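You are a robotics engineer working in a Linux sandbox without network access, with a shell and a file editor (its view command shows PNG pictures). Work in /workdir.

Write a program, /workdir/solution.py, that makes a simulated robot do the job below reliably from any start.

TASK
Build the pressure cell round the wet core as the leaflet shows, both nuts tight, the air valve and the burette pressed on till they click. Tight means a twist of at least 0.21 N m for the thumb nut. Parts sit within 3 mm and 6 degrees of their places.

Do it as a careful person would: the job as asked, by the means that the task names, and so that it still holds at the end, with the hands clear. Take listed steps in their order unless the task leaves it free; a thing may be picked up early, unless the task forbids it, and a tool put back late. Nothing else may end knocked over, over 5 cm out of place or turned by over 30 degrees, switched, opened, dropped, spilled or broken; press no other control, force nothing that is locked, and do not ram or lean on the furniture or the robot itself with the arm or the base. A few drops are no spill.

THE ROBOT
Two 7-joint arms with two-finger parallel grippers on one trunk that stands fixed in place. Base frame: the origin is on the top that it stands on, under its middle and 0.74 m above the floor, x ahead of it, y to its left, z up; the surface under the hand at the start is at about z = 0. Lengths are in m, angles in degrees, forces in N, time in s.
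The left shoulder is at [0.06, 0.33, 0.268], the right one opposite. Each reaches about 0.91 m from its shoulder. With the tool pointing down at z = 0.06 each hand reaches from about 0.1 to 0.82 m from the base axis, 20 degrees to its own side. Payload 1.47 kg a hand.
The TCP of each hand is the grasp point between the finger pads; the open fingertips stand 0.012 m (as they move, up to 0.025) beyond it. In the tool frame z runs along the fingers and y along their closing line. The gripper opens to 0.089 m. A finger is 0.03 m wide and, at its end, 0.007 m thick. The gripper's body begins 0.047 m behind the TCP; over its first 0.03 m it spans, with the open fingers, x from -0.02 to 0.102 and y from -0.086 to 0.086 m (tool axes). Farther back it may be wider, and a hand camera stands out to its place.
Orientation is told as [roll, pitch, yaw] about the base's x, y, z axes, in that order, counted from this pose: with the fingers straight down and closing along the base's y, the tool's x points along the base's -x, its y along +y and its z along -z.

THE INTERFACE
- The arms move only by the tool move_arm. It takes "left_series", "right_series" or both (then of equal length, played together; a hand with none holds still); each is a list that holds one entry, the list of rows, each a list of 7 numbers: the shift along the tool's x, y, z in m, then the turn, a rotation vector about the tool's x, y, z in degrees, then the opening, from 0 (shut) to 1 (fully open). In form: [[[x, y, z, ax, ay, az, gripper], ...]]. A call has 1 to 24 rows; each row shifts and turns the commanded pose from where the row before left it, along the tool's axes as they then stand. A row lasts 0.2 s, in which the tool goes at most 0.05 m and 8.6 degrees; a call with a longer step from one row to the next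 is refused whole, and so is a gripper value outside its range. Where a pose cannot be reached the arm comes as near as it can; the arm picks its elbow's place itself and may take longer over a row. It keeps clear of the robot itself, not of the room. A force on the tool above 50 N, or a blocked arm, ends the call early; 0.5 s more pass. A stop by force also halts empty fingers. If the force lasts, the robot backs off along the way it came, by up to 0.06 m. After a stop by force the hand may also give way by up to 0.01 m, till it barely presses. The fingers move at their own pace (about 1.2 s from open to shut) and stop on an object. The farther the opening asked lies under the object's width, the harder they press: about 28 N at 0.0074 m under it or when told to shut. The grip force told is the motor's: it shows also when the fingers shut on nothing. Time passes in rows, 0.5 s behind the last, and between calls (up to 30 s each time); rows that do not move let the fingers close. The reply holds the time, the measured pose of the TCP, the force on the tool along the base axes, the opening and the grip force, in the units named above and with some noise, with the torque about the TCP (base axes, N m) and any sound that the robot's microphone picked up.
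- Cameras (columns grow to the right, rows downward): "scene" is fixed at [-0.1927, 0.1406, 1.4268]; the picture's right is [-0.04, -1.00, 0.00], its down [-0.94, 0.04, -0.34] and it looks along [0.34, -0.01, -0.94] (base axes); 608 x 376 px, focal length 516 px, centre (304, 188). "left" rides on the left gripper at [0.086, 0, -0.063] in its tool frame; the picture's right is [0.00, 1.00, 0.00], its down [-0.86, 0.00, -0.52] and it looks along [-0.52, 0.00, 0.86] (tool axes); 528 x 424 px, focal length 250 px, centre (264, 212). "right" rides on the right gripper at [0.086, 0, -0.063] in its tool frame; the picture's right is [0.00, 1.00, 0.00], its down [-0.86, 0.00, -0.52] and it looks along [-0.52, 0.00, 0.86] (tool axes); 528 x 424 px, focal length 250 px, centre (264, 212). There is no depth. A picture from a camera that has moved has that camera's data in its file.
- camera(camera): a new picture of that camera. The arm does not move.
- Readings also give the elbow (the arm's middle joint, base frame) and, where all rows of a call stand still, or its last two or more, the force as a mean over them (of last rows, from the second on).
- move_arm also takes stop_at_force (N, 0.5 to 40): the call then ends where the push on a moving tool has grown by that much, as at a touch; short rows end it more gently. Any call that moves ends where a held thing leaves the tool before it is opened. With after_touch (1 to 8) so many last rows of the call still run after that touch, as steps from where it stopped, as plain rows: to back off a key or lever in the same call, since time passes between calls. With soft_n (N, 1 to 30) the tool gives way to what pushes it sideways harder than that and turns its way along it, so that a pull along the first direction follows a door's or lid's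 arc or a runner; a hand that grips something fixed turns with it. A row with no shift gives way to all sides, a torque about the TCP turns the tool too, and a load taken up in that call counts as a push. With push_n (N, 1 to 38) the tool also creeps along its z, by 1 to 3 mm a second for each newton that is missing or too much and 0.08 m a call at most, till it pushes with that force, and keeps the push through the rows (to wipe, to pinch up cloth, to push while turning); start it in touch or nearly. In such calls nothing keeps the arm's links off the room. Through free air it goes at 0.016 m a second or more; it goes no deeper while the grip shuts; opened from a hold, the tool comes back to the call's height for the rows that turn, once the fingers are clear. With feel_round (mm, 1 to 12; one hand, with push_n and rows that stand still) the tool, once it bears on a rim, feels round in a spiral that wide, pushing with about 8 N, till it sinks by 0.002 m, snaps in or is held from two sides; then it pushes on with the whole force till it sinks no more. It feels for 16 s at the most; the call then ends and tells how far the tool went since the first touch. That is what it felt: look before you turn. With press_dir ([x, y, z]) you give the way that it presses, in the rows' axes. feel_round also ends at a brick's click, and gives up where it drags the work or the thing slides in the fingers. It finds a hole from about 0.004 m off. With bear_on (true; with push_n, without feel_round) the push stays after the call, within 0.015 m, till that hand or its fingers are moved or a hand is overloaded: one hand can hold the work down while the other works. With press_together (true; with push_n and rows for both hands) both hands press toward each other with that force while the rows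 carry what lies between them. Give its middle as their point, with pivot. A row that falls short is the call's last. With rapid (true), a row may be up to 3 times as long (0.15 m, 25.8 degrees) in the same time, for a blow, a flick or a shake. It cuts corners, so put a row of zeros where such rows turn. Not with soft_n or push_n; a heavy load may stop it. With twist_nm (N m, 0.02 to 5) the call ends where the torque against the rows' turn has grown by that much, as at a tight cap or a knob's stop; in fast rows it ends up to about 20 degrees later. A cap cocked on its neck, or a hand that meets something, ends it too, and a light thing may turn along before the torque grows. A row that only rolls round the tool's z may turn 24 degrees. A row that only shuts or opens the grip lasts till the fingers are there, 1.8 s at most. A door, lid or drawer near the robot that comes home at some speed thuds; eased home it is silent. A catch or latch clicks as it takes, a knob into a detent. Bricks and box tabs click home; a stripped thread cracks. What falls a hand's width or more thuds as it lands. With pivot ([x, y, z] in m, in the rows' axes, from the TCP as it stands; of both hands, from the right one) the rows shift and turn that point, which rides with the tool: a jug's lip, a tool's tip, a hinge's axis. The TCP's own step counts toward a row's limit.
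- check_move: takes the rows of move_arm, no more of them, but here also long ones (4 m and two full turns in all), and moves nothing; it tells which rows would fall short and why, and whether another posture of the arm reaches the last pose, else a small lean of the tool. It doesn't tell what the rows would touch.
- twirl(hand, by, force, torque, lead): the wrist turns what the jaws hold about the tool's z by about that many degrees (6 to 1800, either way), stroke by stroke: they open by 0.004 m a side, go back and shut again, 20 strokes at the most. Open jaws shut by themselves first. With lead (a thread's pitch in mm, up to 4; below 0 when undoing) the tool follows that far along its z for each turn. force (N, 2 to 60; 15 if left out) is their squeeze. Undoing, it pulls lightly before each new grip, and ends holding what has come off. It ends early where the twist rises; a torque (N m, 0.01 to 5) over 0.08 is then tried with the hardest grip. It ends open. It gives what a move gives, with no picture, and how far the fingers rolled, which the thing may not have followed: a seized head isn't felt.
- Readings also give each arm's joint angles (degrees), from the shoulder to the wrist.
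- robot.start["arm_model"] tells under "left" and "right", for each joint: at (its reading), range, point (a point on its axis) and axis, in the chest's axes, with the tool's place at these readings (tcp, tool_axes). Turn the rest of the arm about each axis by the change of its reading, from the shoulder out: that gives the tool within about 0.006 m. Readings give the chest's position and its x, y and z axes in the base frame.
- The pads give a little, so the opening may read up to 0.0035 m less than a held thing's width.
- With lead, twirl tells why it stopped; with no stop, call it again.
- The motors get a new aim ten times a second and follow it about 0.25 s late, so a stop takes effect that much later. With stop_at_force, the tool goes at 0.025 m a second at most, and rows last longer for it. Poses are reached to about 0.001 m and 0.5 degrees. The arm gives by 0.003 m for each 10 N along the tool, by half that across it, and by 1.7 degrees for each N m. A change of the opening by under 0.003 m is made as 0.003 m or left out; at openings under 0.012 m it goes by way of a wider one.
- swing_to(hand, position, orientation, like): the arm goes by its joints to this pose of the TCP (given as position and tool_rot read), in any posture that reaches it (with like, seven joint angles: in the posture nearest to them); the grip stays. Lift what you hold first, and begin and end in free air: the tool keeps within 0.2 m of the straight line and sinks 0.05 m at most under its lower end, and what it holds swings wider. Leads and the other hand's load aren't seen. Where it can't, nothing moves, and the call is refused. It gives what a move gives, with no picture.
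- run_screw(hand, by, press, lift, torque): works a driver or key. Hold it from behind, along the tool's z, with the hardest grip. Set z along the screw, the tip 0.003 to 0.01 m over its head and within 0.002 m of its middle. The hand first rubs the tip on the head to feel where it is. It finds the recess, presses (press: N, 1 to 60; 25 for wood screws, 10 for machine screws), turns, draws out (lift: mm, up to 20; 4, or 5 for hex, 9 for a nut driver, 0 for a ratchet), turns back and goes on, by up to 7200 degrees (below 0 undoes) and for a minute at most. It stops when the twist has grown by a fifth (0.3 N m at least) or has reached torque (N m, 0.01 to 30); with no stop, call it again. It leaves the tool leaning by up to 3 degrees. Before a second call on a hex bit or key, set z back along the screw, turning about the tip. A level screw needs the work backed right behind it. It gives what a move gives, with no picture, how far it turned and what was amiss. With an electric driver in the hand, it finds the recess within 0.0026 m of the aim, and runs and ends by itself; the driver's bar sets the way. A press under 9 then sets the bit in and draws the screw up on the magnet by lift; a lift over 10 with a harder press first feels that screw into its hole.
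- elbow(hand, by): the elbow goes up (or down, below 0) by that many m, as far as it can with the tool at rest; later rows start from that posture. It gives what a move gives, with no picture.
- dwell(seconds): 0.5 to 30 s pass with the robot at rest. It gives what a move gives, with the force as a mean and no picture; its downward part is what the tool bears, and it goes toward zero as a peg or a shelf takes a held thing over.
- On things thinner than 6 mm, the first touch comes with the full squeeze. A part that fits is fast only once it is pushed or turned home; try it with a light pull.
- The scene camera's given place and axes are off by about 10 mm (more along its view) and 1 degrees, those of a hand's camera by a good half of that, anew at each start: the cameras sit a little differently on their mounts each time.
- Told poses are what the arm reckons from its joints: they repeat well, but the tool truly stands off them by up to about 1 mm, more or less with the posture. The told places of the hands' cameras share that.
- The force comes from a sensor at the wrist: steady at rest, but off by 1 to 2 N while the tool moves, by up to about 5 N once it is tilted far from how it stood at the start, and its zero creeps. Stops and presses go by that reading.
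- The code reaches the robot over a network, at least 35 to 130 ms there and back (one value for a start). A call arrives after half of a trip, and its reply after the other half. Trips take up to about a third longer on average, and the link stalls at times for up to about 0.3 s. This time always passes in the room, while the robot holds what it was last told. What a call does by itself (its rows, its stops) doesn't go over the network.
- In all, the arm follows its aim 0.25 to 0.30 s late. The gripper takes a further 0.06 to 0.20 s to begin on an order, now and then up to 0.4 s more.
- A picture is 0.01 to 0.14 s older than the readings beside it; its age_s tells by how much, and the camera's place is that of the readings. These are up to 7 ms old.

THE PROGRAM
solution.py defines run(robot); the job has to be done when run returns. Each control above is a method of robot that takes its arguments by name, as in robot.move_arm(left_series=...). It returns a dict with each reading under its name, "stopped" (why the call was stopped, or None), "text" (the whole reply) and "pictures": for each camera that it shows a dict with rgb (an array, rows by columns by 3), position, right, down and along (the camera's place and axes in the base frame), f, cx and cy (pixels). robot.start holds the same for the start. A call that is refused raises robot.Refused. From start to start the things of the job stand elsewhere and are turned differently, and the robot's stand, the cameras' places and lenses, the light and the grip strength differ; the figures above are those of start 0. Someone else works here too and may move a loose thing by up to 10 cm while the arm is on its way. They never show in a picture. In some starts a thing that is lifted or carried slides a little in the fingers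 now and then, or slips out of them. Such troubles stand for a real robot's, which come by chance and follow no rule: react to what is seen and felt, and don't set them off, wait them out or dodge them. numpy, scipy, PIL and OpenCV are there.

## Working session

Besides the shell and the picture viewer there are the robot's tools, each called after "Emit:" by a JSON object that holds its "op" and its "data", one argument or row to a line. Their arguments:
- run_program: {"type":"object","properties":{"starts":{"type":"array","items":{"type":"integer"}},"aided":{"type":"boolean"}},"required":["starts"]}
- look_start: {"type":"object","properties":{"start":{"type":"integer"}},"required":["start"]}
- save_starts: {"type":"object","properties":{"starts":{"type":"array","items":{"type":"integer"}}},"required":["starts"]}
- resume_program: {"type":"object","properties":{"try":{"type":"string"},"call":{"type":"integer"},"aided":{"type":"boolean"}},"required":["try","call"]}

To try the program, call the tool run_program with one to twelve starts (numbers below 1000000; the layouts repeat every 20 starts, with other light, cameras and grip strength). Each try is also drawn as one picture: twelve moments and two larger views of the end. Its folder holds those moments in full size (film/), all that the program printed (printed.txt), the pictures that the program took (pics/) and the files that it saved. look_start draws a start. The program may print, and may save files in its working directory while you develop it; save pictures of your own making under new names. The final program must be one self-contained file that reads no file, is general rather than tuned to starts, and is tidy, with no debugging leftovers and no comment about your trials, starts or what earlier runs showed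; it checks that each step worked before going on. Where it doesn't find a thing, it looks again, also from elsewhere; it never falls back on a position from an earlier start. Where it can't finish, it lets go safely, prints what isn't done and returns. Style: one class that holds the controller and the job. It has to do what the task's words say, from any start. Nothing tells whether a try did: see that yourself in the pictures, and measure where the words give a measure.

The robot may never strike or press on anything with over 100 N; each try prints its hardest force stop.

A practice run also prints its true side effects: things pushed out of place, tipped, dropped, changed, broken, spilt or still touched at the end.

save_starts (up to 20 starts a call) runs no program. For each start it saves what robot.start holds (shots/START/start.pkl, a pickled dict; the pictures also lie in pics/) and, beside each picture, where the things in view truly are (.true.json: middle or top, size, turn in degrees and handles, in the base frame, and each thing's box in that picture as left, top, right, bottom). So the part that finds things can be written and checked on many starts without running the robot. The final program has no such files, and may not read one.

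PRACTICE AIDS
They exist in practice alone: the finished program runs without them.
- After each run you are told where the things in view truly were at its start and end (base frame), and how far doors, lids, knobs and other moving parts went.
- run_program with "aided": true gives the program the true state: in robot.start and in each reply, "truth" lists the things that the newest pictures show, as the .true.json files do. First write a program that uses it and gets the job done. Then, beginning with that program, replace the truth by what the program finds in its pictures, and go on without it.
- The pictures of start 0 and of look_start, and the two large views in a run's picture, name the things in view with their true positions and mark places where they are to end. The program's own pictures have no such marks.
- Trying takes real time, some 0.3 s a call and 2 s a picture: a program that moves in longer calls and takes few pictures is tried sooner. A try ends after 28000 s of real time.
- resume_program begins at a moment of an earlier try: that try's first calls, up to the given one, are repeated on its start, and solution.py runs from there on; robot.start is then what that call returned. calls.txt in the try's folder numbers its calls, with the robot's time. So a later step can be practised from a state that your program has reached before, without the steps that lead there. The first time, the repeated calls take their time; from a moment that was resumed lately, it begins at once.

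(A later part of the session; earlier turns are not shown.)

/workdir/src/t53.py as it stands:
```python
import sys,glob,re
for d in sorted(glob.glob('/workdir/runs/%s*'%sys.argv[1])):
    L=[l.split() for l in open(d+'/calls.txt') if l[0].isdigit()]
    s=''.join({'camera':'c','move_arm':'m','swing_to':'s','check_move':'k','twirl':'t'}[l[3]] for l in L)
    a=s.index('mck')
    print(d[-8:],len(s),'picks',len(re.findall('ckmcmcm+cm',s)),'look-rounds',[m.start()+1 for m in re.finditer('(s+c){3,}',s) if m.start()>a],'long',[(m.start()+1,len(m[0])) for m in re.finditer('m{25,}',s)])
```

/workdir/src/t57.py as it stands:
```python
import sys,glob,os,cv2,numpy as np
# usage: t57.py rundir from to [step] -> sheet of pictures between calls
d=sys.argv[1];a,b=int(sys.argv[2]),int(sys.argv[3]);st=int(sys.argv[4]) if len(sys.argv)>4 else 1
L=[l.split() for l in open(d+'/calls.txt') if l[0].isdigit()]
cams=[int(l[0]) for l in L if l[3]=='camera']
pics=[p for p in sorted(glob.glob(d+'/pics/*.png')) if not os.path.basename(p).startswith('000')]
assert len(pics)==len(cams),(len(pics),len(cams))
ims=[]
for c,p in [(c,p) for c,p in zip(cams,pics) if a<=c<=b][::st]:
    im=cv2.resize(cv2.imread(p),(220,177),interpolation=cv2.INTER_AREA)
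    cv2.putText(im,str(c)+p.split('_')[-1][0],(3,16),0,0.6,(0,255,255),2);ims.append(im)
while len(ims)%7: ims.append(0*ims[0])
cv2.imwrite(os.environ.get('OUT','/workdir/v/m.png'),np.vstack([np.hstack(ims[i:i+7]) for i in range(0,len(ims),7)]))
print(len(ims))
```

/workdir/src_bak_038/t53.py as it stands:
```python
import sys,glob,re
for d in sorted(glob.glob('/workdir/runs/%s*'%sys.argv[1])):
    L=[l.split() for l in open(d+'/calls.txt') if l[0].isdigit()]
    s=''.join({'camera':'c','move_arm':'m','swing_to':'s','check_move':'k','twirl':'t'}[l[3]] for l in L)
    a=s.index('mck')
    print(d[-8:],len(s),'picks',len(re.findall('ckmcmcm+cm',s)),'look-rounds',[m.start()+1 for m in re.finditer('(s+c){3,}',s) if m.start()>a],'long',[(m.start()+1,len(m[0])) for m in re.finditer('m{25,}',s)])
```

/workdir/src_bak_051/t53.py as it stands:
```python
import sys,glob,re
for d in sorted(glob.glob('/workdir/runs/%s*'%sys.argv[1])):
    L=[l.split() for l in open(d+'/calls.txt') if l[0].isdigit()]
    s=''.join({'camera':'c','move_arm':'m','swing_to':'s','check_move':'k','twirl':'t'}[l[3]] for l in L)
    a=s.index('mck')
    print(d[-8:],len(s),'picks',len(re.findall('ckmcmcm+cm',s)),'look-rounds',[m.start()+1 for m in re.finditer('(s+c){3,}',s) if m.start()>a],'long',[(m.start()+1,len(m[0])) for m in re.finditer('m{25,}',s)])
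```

View /workdir/v/a.png

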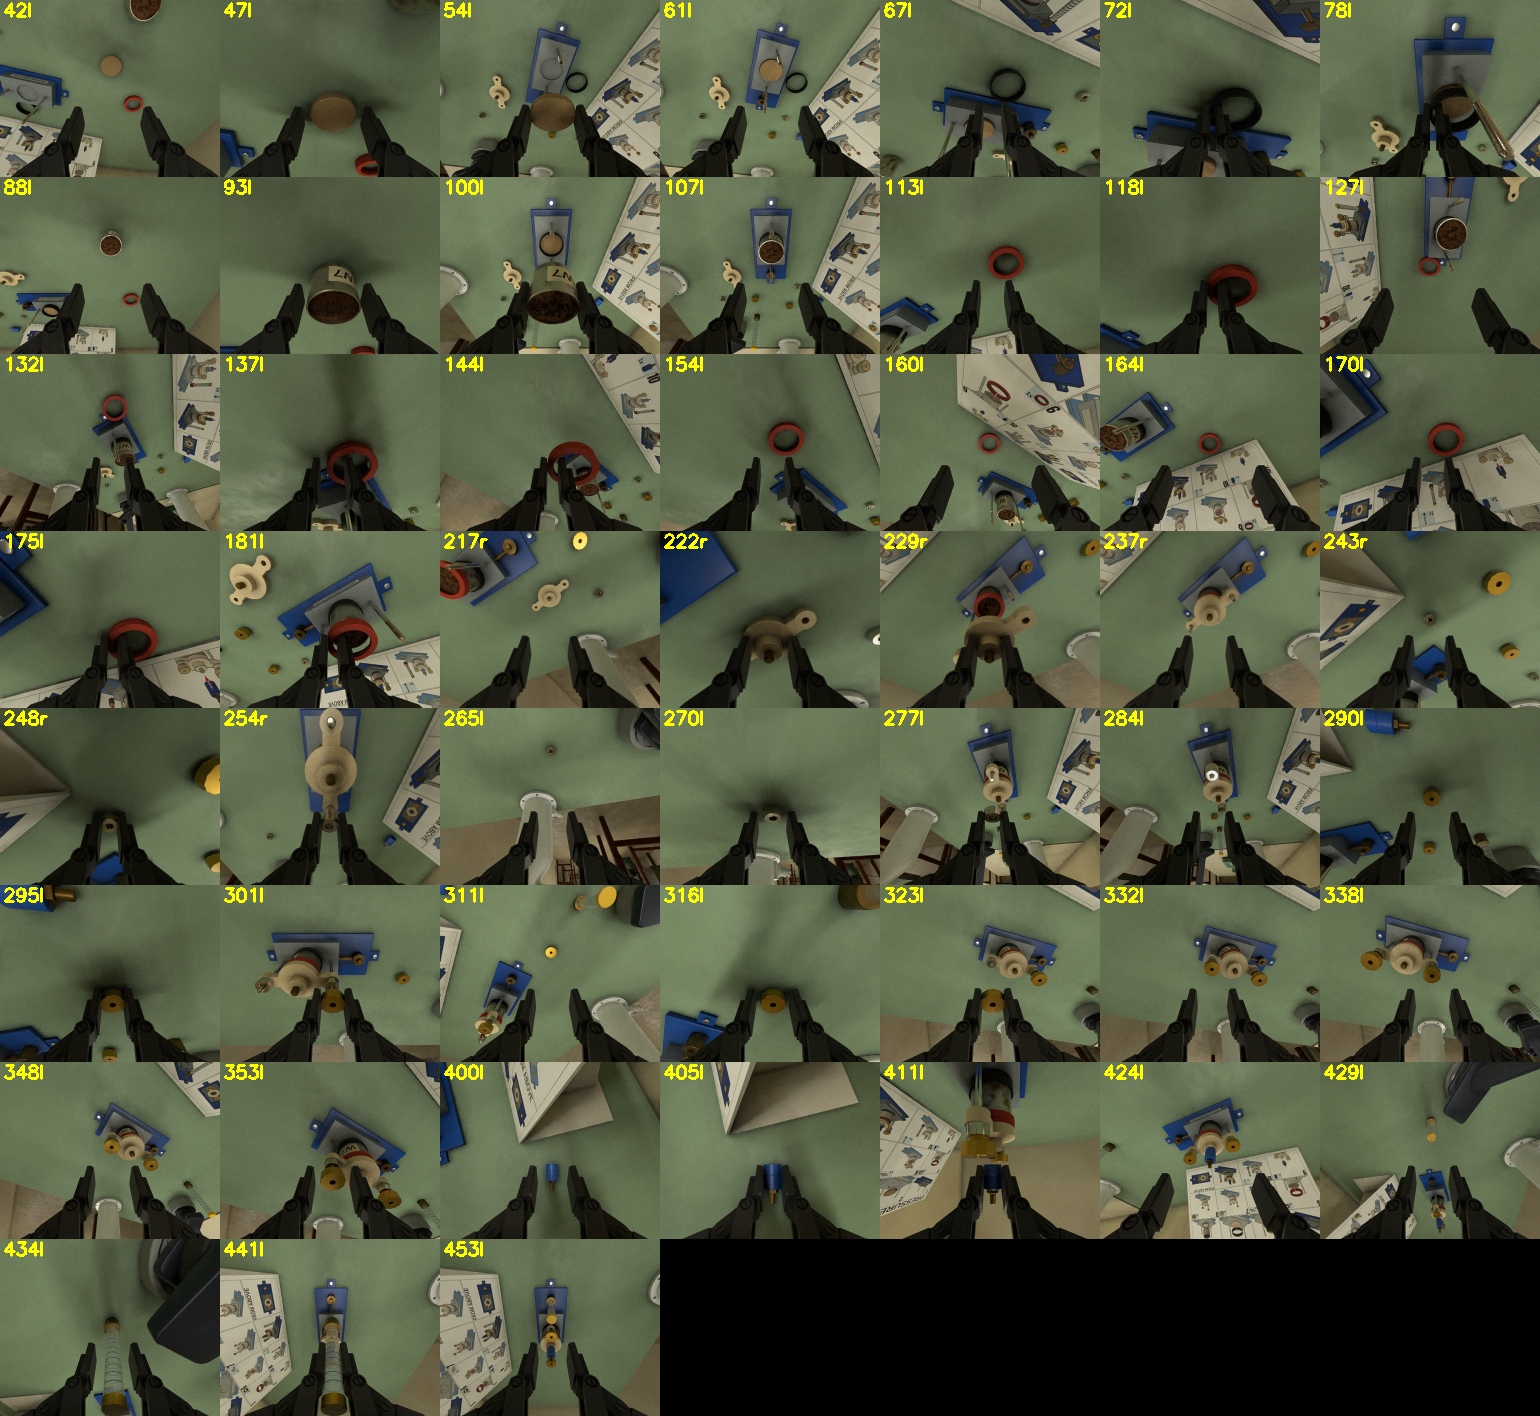

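View /workdir/v/b.png

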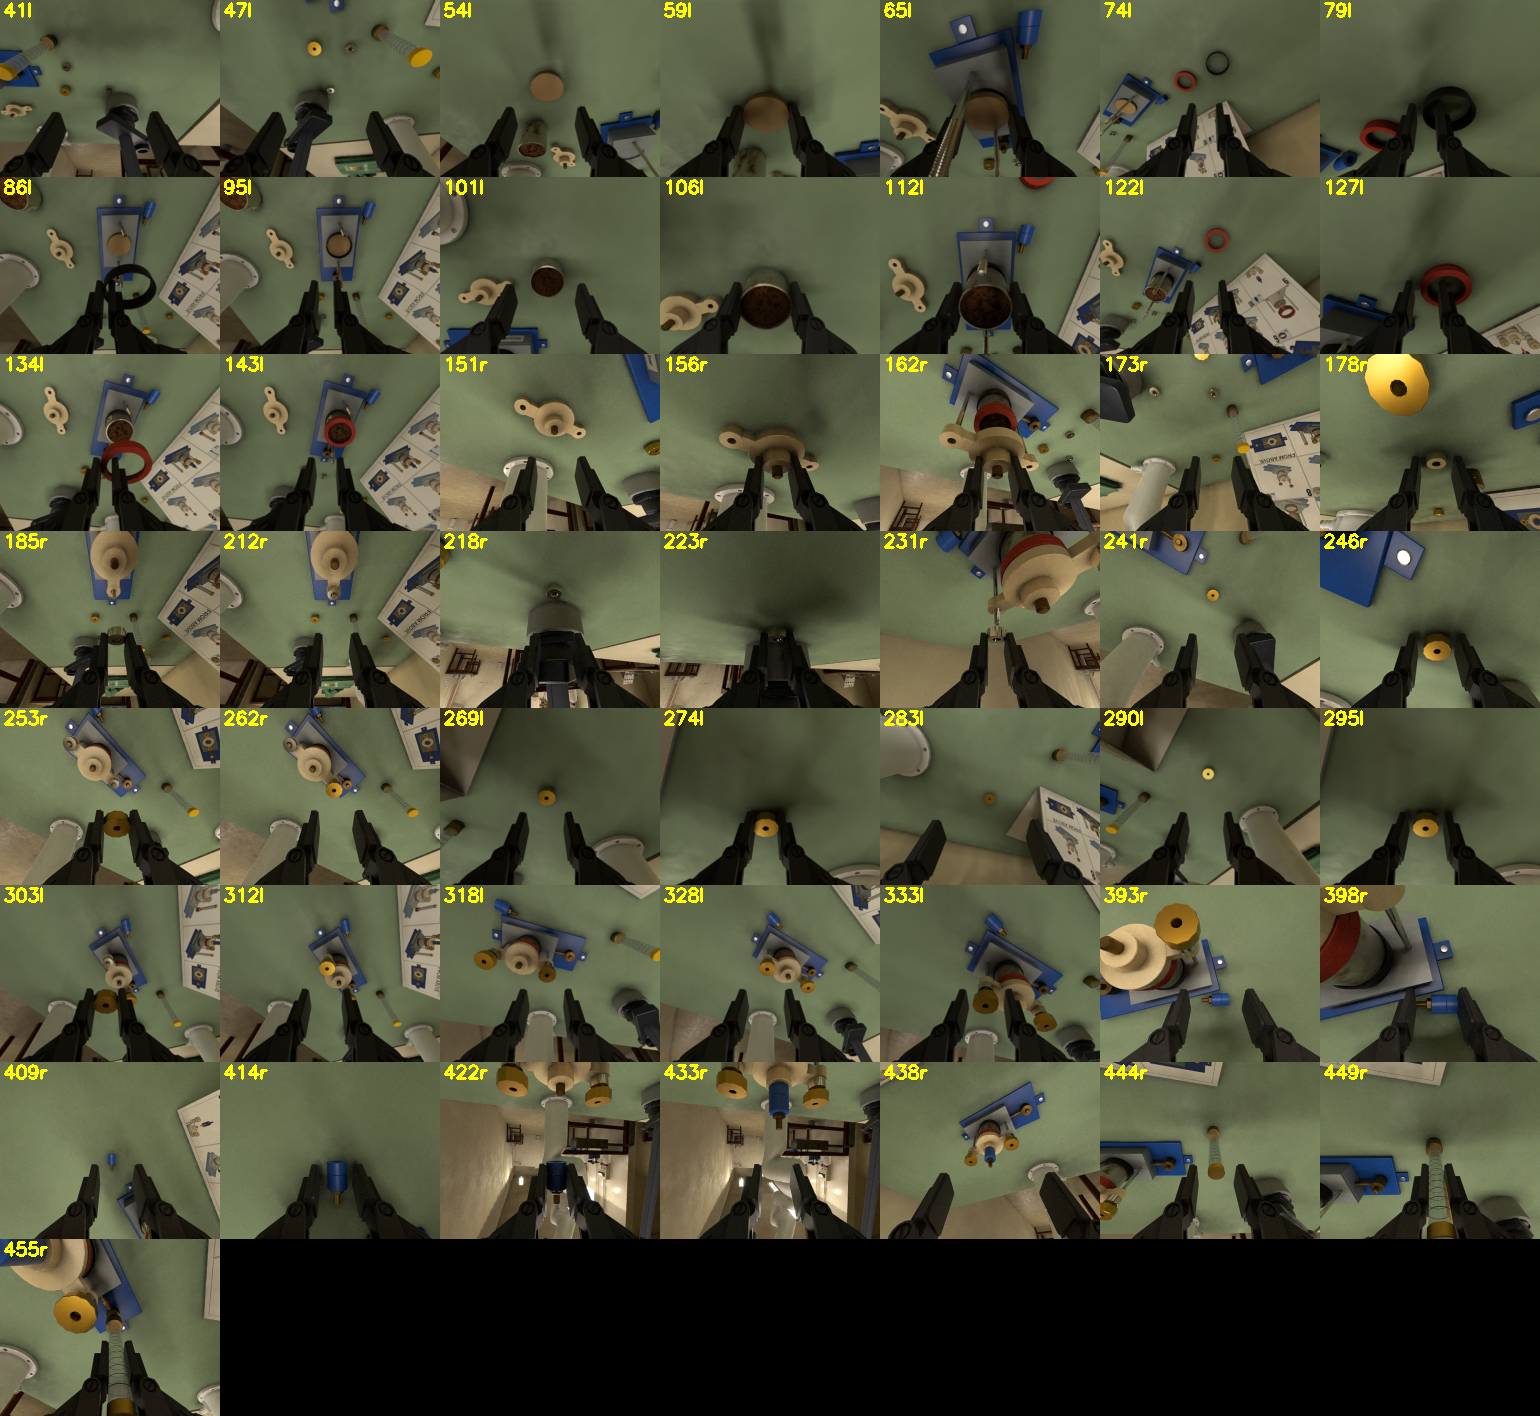

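View /workdir/v/c.png

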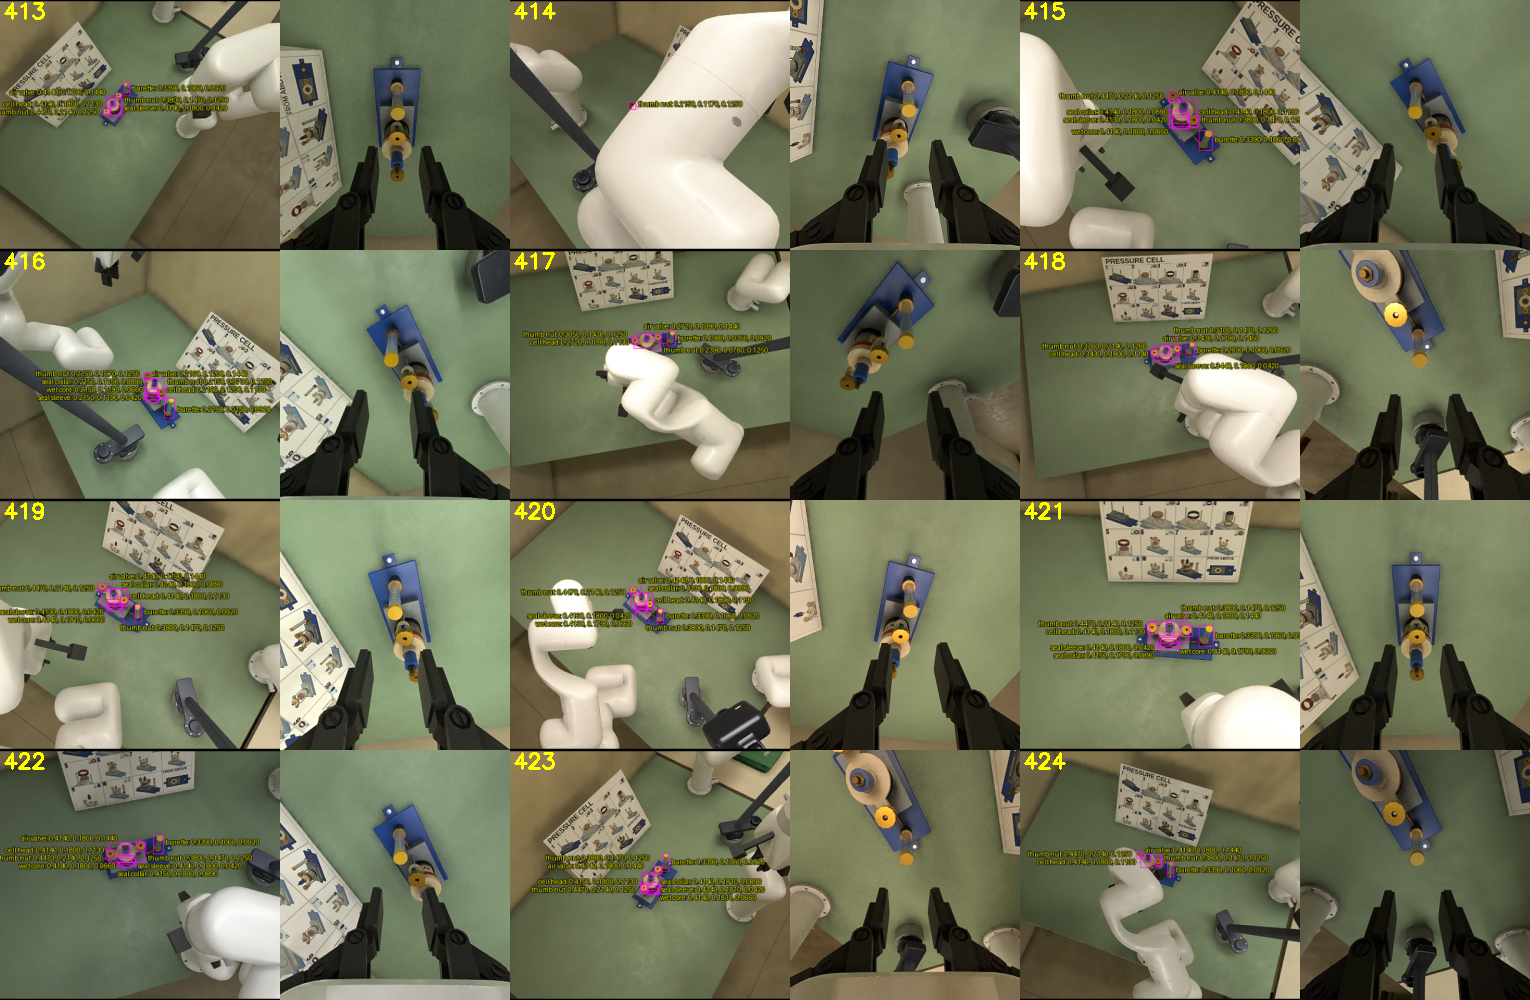

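```bash
cd /workdir; sed -i "s/(s+c){3,}/(s+m?c){3,}/" src/t53.py; python src/t53.py 069; python - <<'E'
import glob,re
for d in sorted(glob.glob('/workdir/runs/069*')):
    L=[l.split() for l in open(d+'/calls.txt') if l[0].isdigit()]
    s=''.join({'camera':'c','move_arm':'m','swing_to':'s','check_move':'k','twirl':'t'}[l[3]] for l in L)
    P=[m for m in re.finditer('ckmcmcm+cm',s)]
    if d[-3:] in ('414','421','419'): print(d[-3:],[(m.start()+1,s[m.end():(P[i+1].start() if i+1<len(P) else None)][:22]) for i,m in enumerate(P)])
E
OUT=v/a.png python src/t57.py runs/069_start414 38 440 2; OUT=v/b.png python src/t57.py runs/069_start421 38 420 2; OUT=v/c.png python src/t57.py runs/069_start419 448 740 2
```

```text
start413 454 picks 13 look-rounds [123, 158, 422] long [(182, 30)]
start414 436 picks 12 look-rounds [404] long []
start415 389 picks 11 look-rounds [359] long []
start416 450 picks 14 look-rounds [419] long []
start417 481 picks 14 look-rounds [209, 222, 450] long []
start418 466 picks 13 look-rounds [278, 434] long []
start419 733 picks 13 look-rounds [558, 702] long [(82, 44), (127, 99), (227, 169)]
start420 392 picks 11 look-rounds [360] long []
start421 413 picks 12 look-rounds [188, 381] long []
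start422 376 picks 11 look-rounds [344] long []
start423 393 picks 11 look-rounds [361] long []
start424 378 picks 11 look-rounds [347] long []
414 [(51, 'skcmcmmmmmmcsm'), (75, 'skcmmmmsm'), (94, 'skcmcmmmmmmcssm'), (119, 'sskcmcmmmmmmmmmmmmmmmm'), (156, 'skcmcmmmmmmmmmmmmmmmmc'), (192, 'skcmcmmmmmmcsssm'), (218, 'sskcmcmmmmmmcsm'), (243, 'skcmcmmmmmmcsm'), (267, 'skcmcmmmmmmcsm'), (291, 'skcmcmmmmmmcsmckmcmcmt'), (378, 'sskcmcmmmmmmmmmcssmcsc'), (412, 'skcmcmmmmmmmmcs')]
419 [(43, 'skcmcmmmmmmcsm'), (67, 'skcmcmmmmmmmmmmmmmmmmm'), (405, 'skcmcmmmmmmcsm'), (429, 'skcmcmmmmcsm'), (451, 'skcmcmmmmmmcsm'), (475, 'skcmcmmmmmmmcsm'), (500, 'skcmcmmmmcsm'), (522, 'skcmcmmmmmmcsm'), (546, 'mmsmcsscsscsm'), (569, 'skcmcmmmmcsm'), (591, 'skcmcmmmmmmcsmckmcmcmt'), (677, 'sskcmcmmmmmmmmcsmcscsm'), (709, 'skcmcmmmmmmmmcs')]
421 [(43, 'skcmcmmmmmmcsm'), (67, 'skcmcmmmmcsmckmcmsm'), (96, 'skcmcmmmmmmcsm'), (120, 'skcmcmmmmmmmmmmmcsm'), (149, 'skcmcmmmmmmcsssm'), (175, 'smmsmcscsscssm'), (199, 'skcmcmmmmmcsm'), (222, 'skcmcmmmmmmcssm'), (247, 'skcmcmmmmmmcsm'), (271, 'skcmcmmmmmmcsmckmcmcmt'), (357, 'skcmcmmmmmmmmcsmcscsm'), (388, 'skcmcmmmmmmmmmcs')]
49
49
42
```

View /workdir/v/a.png

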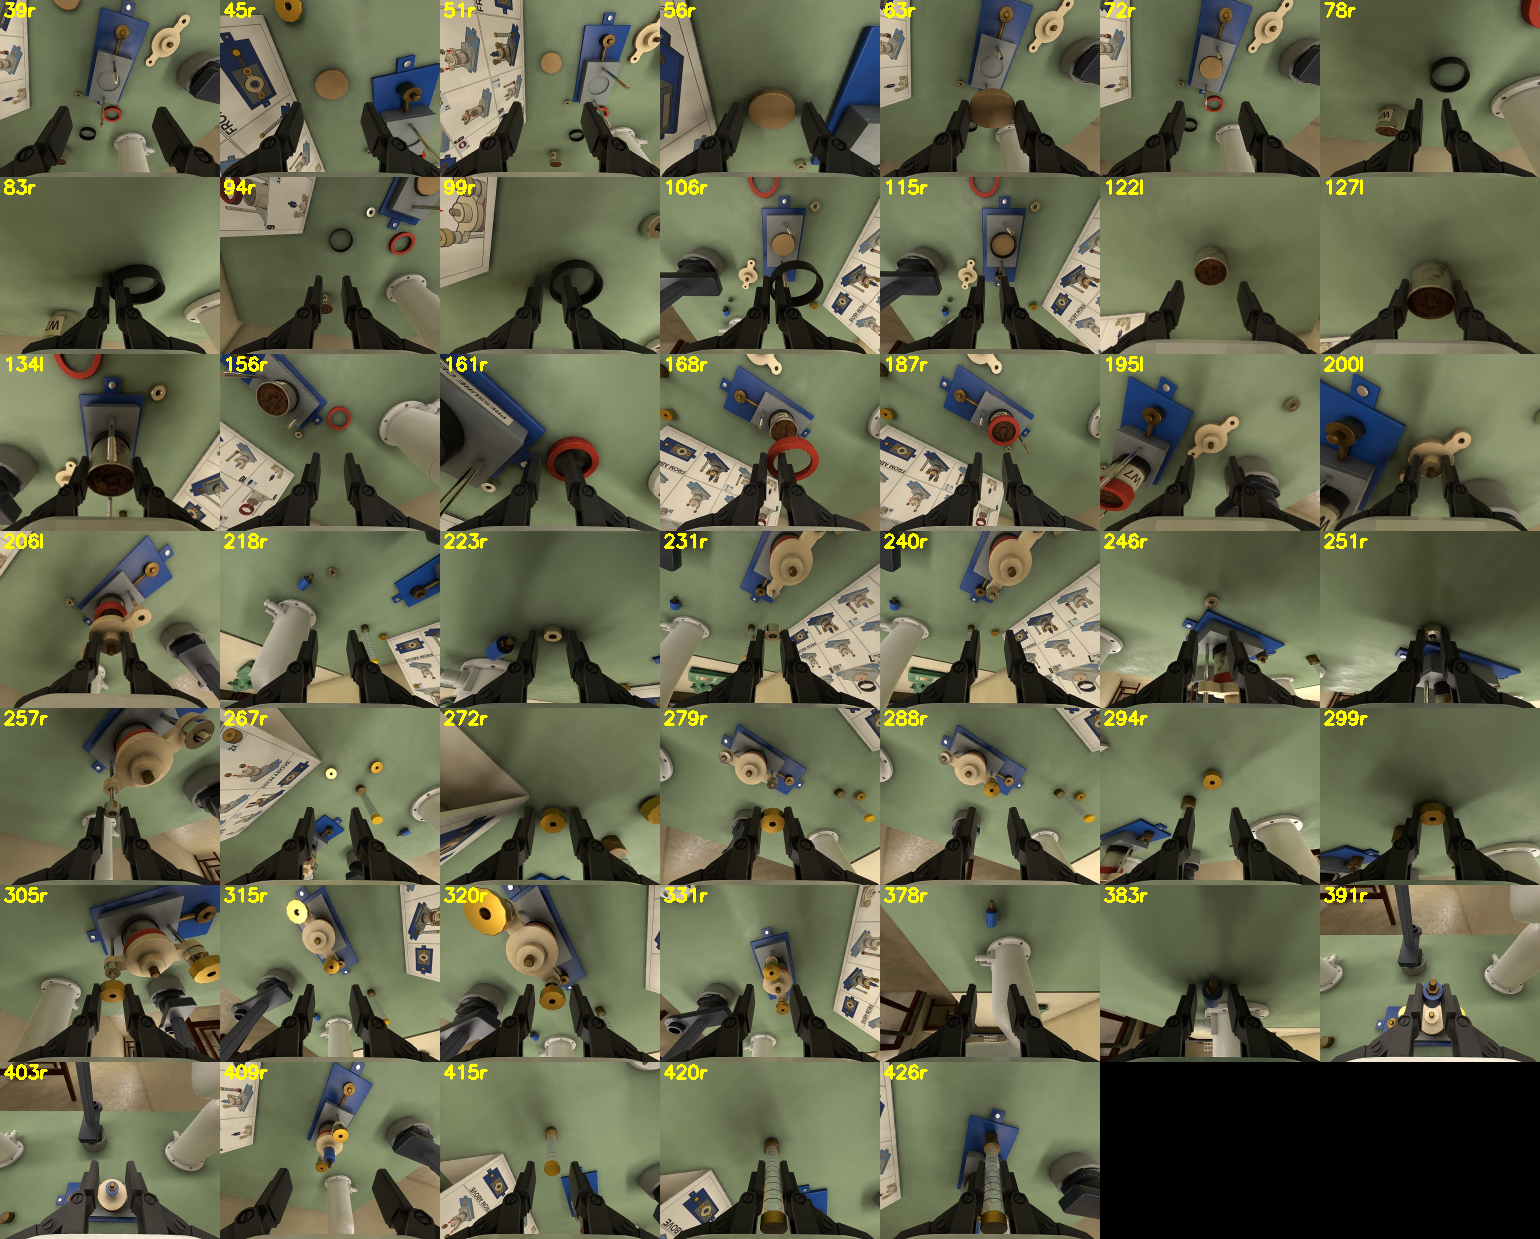

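View /workdir/v/b.png

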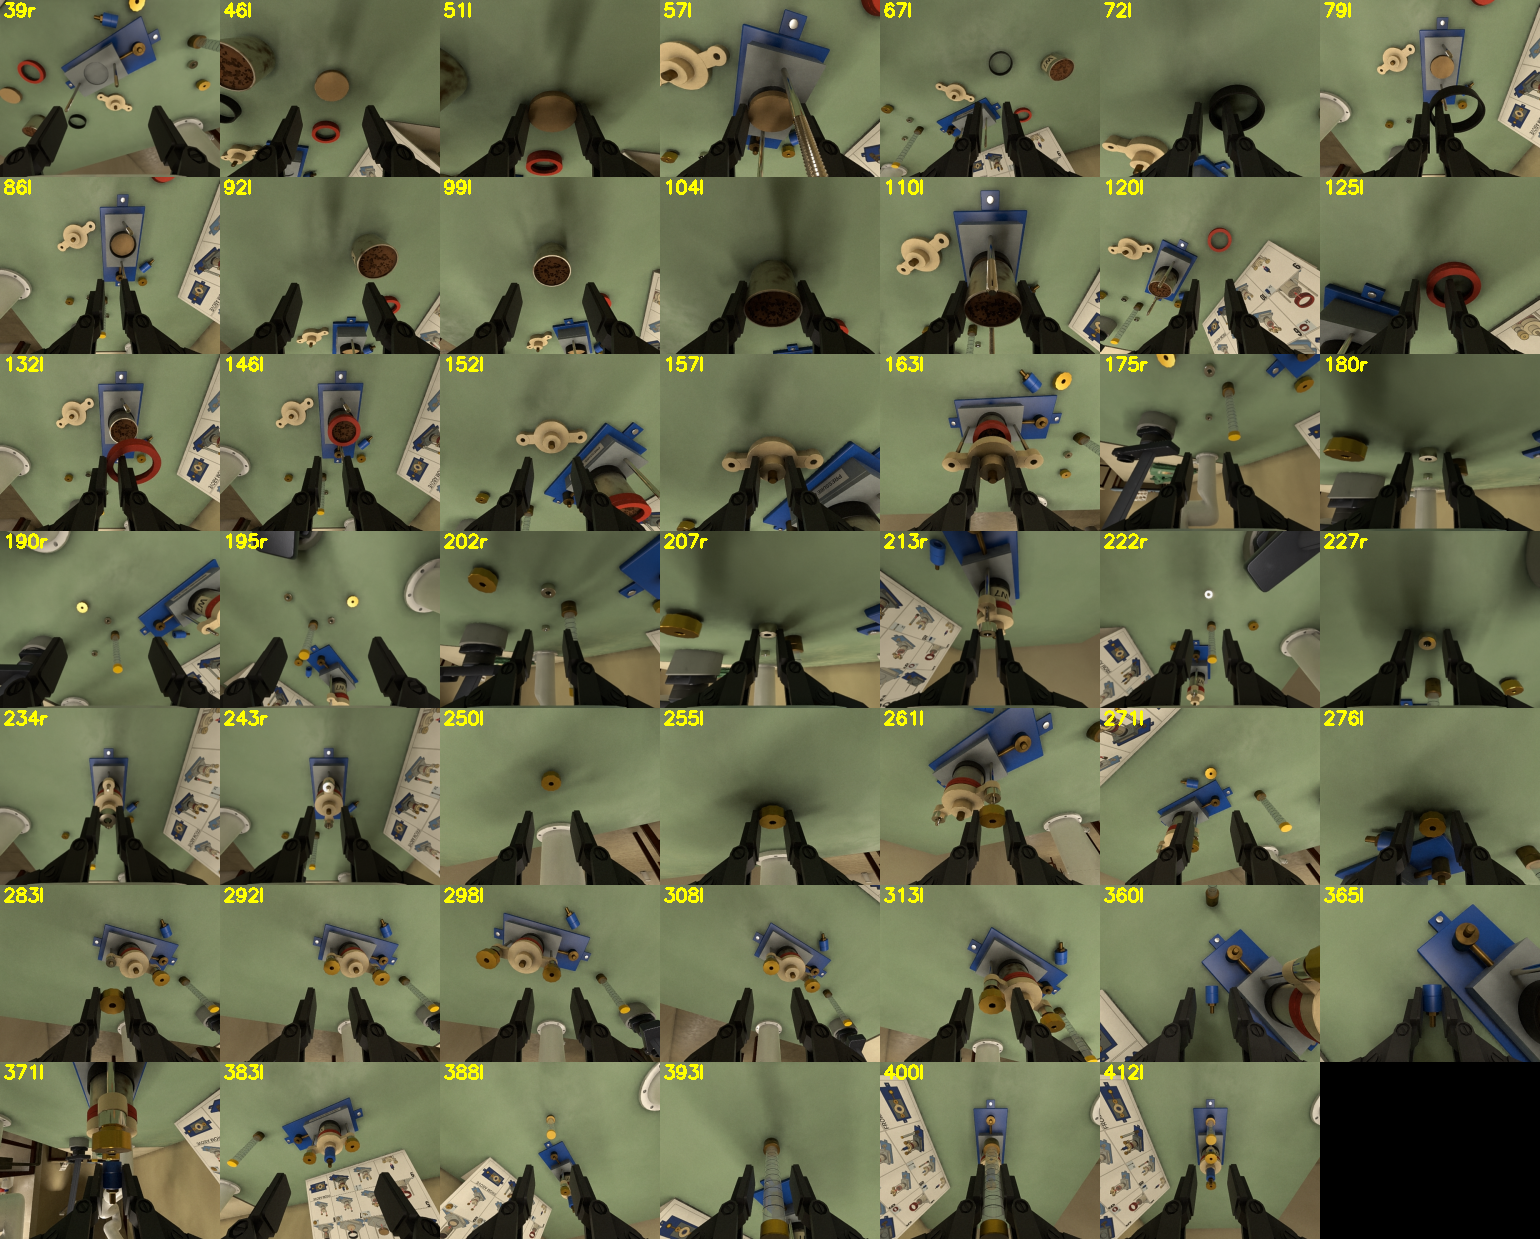

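View /workdir/v/c.png

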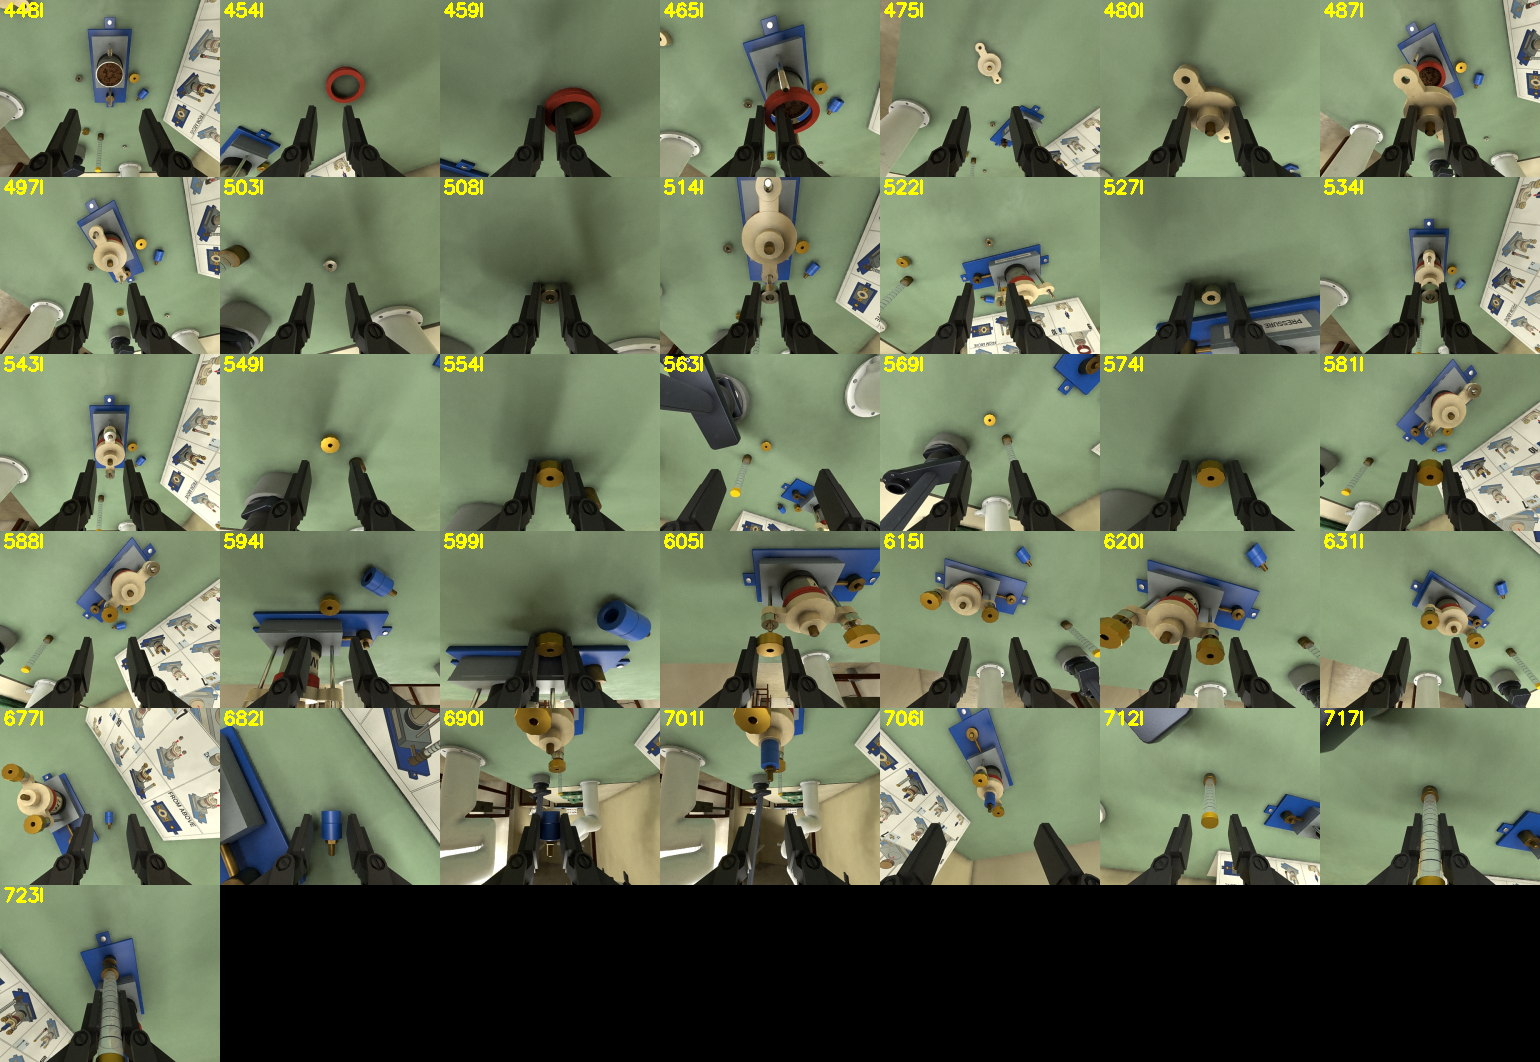

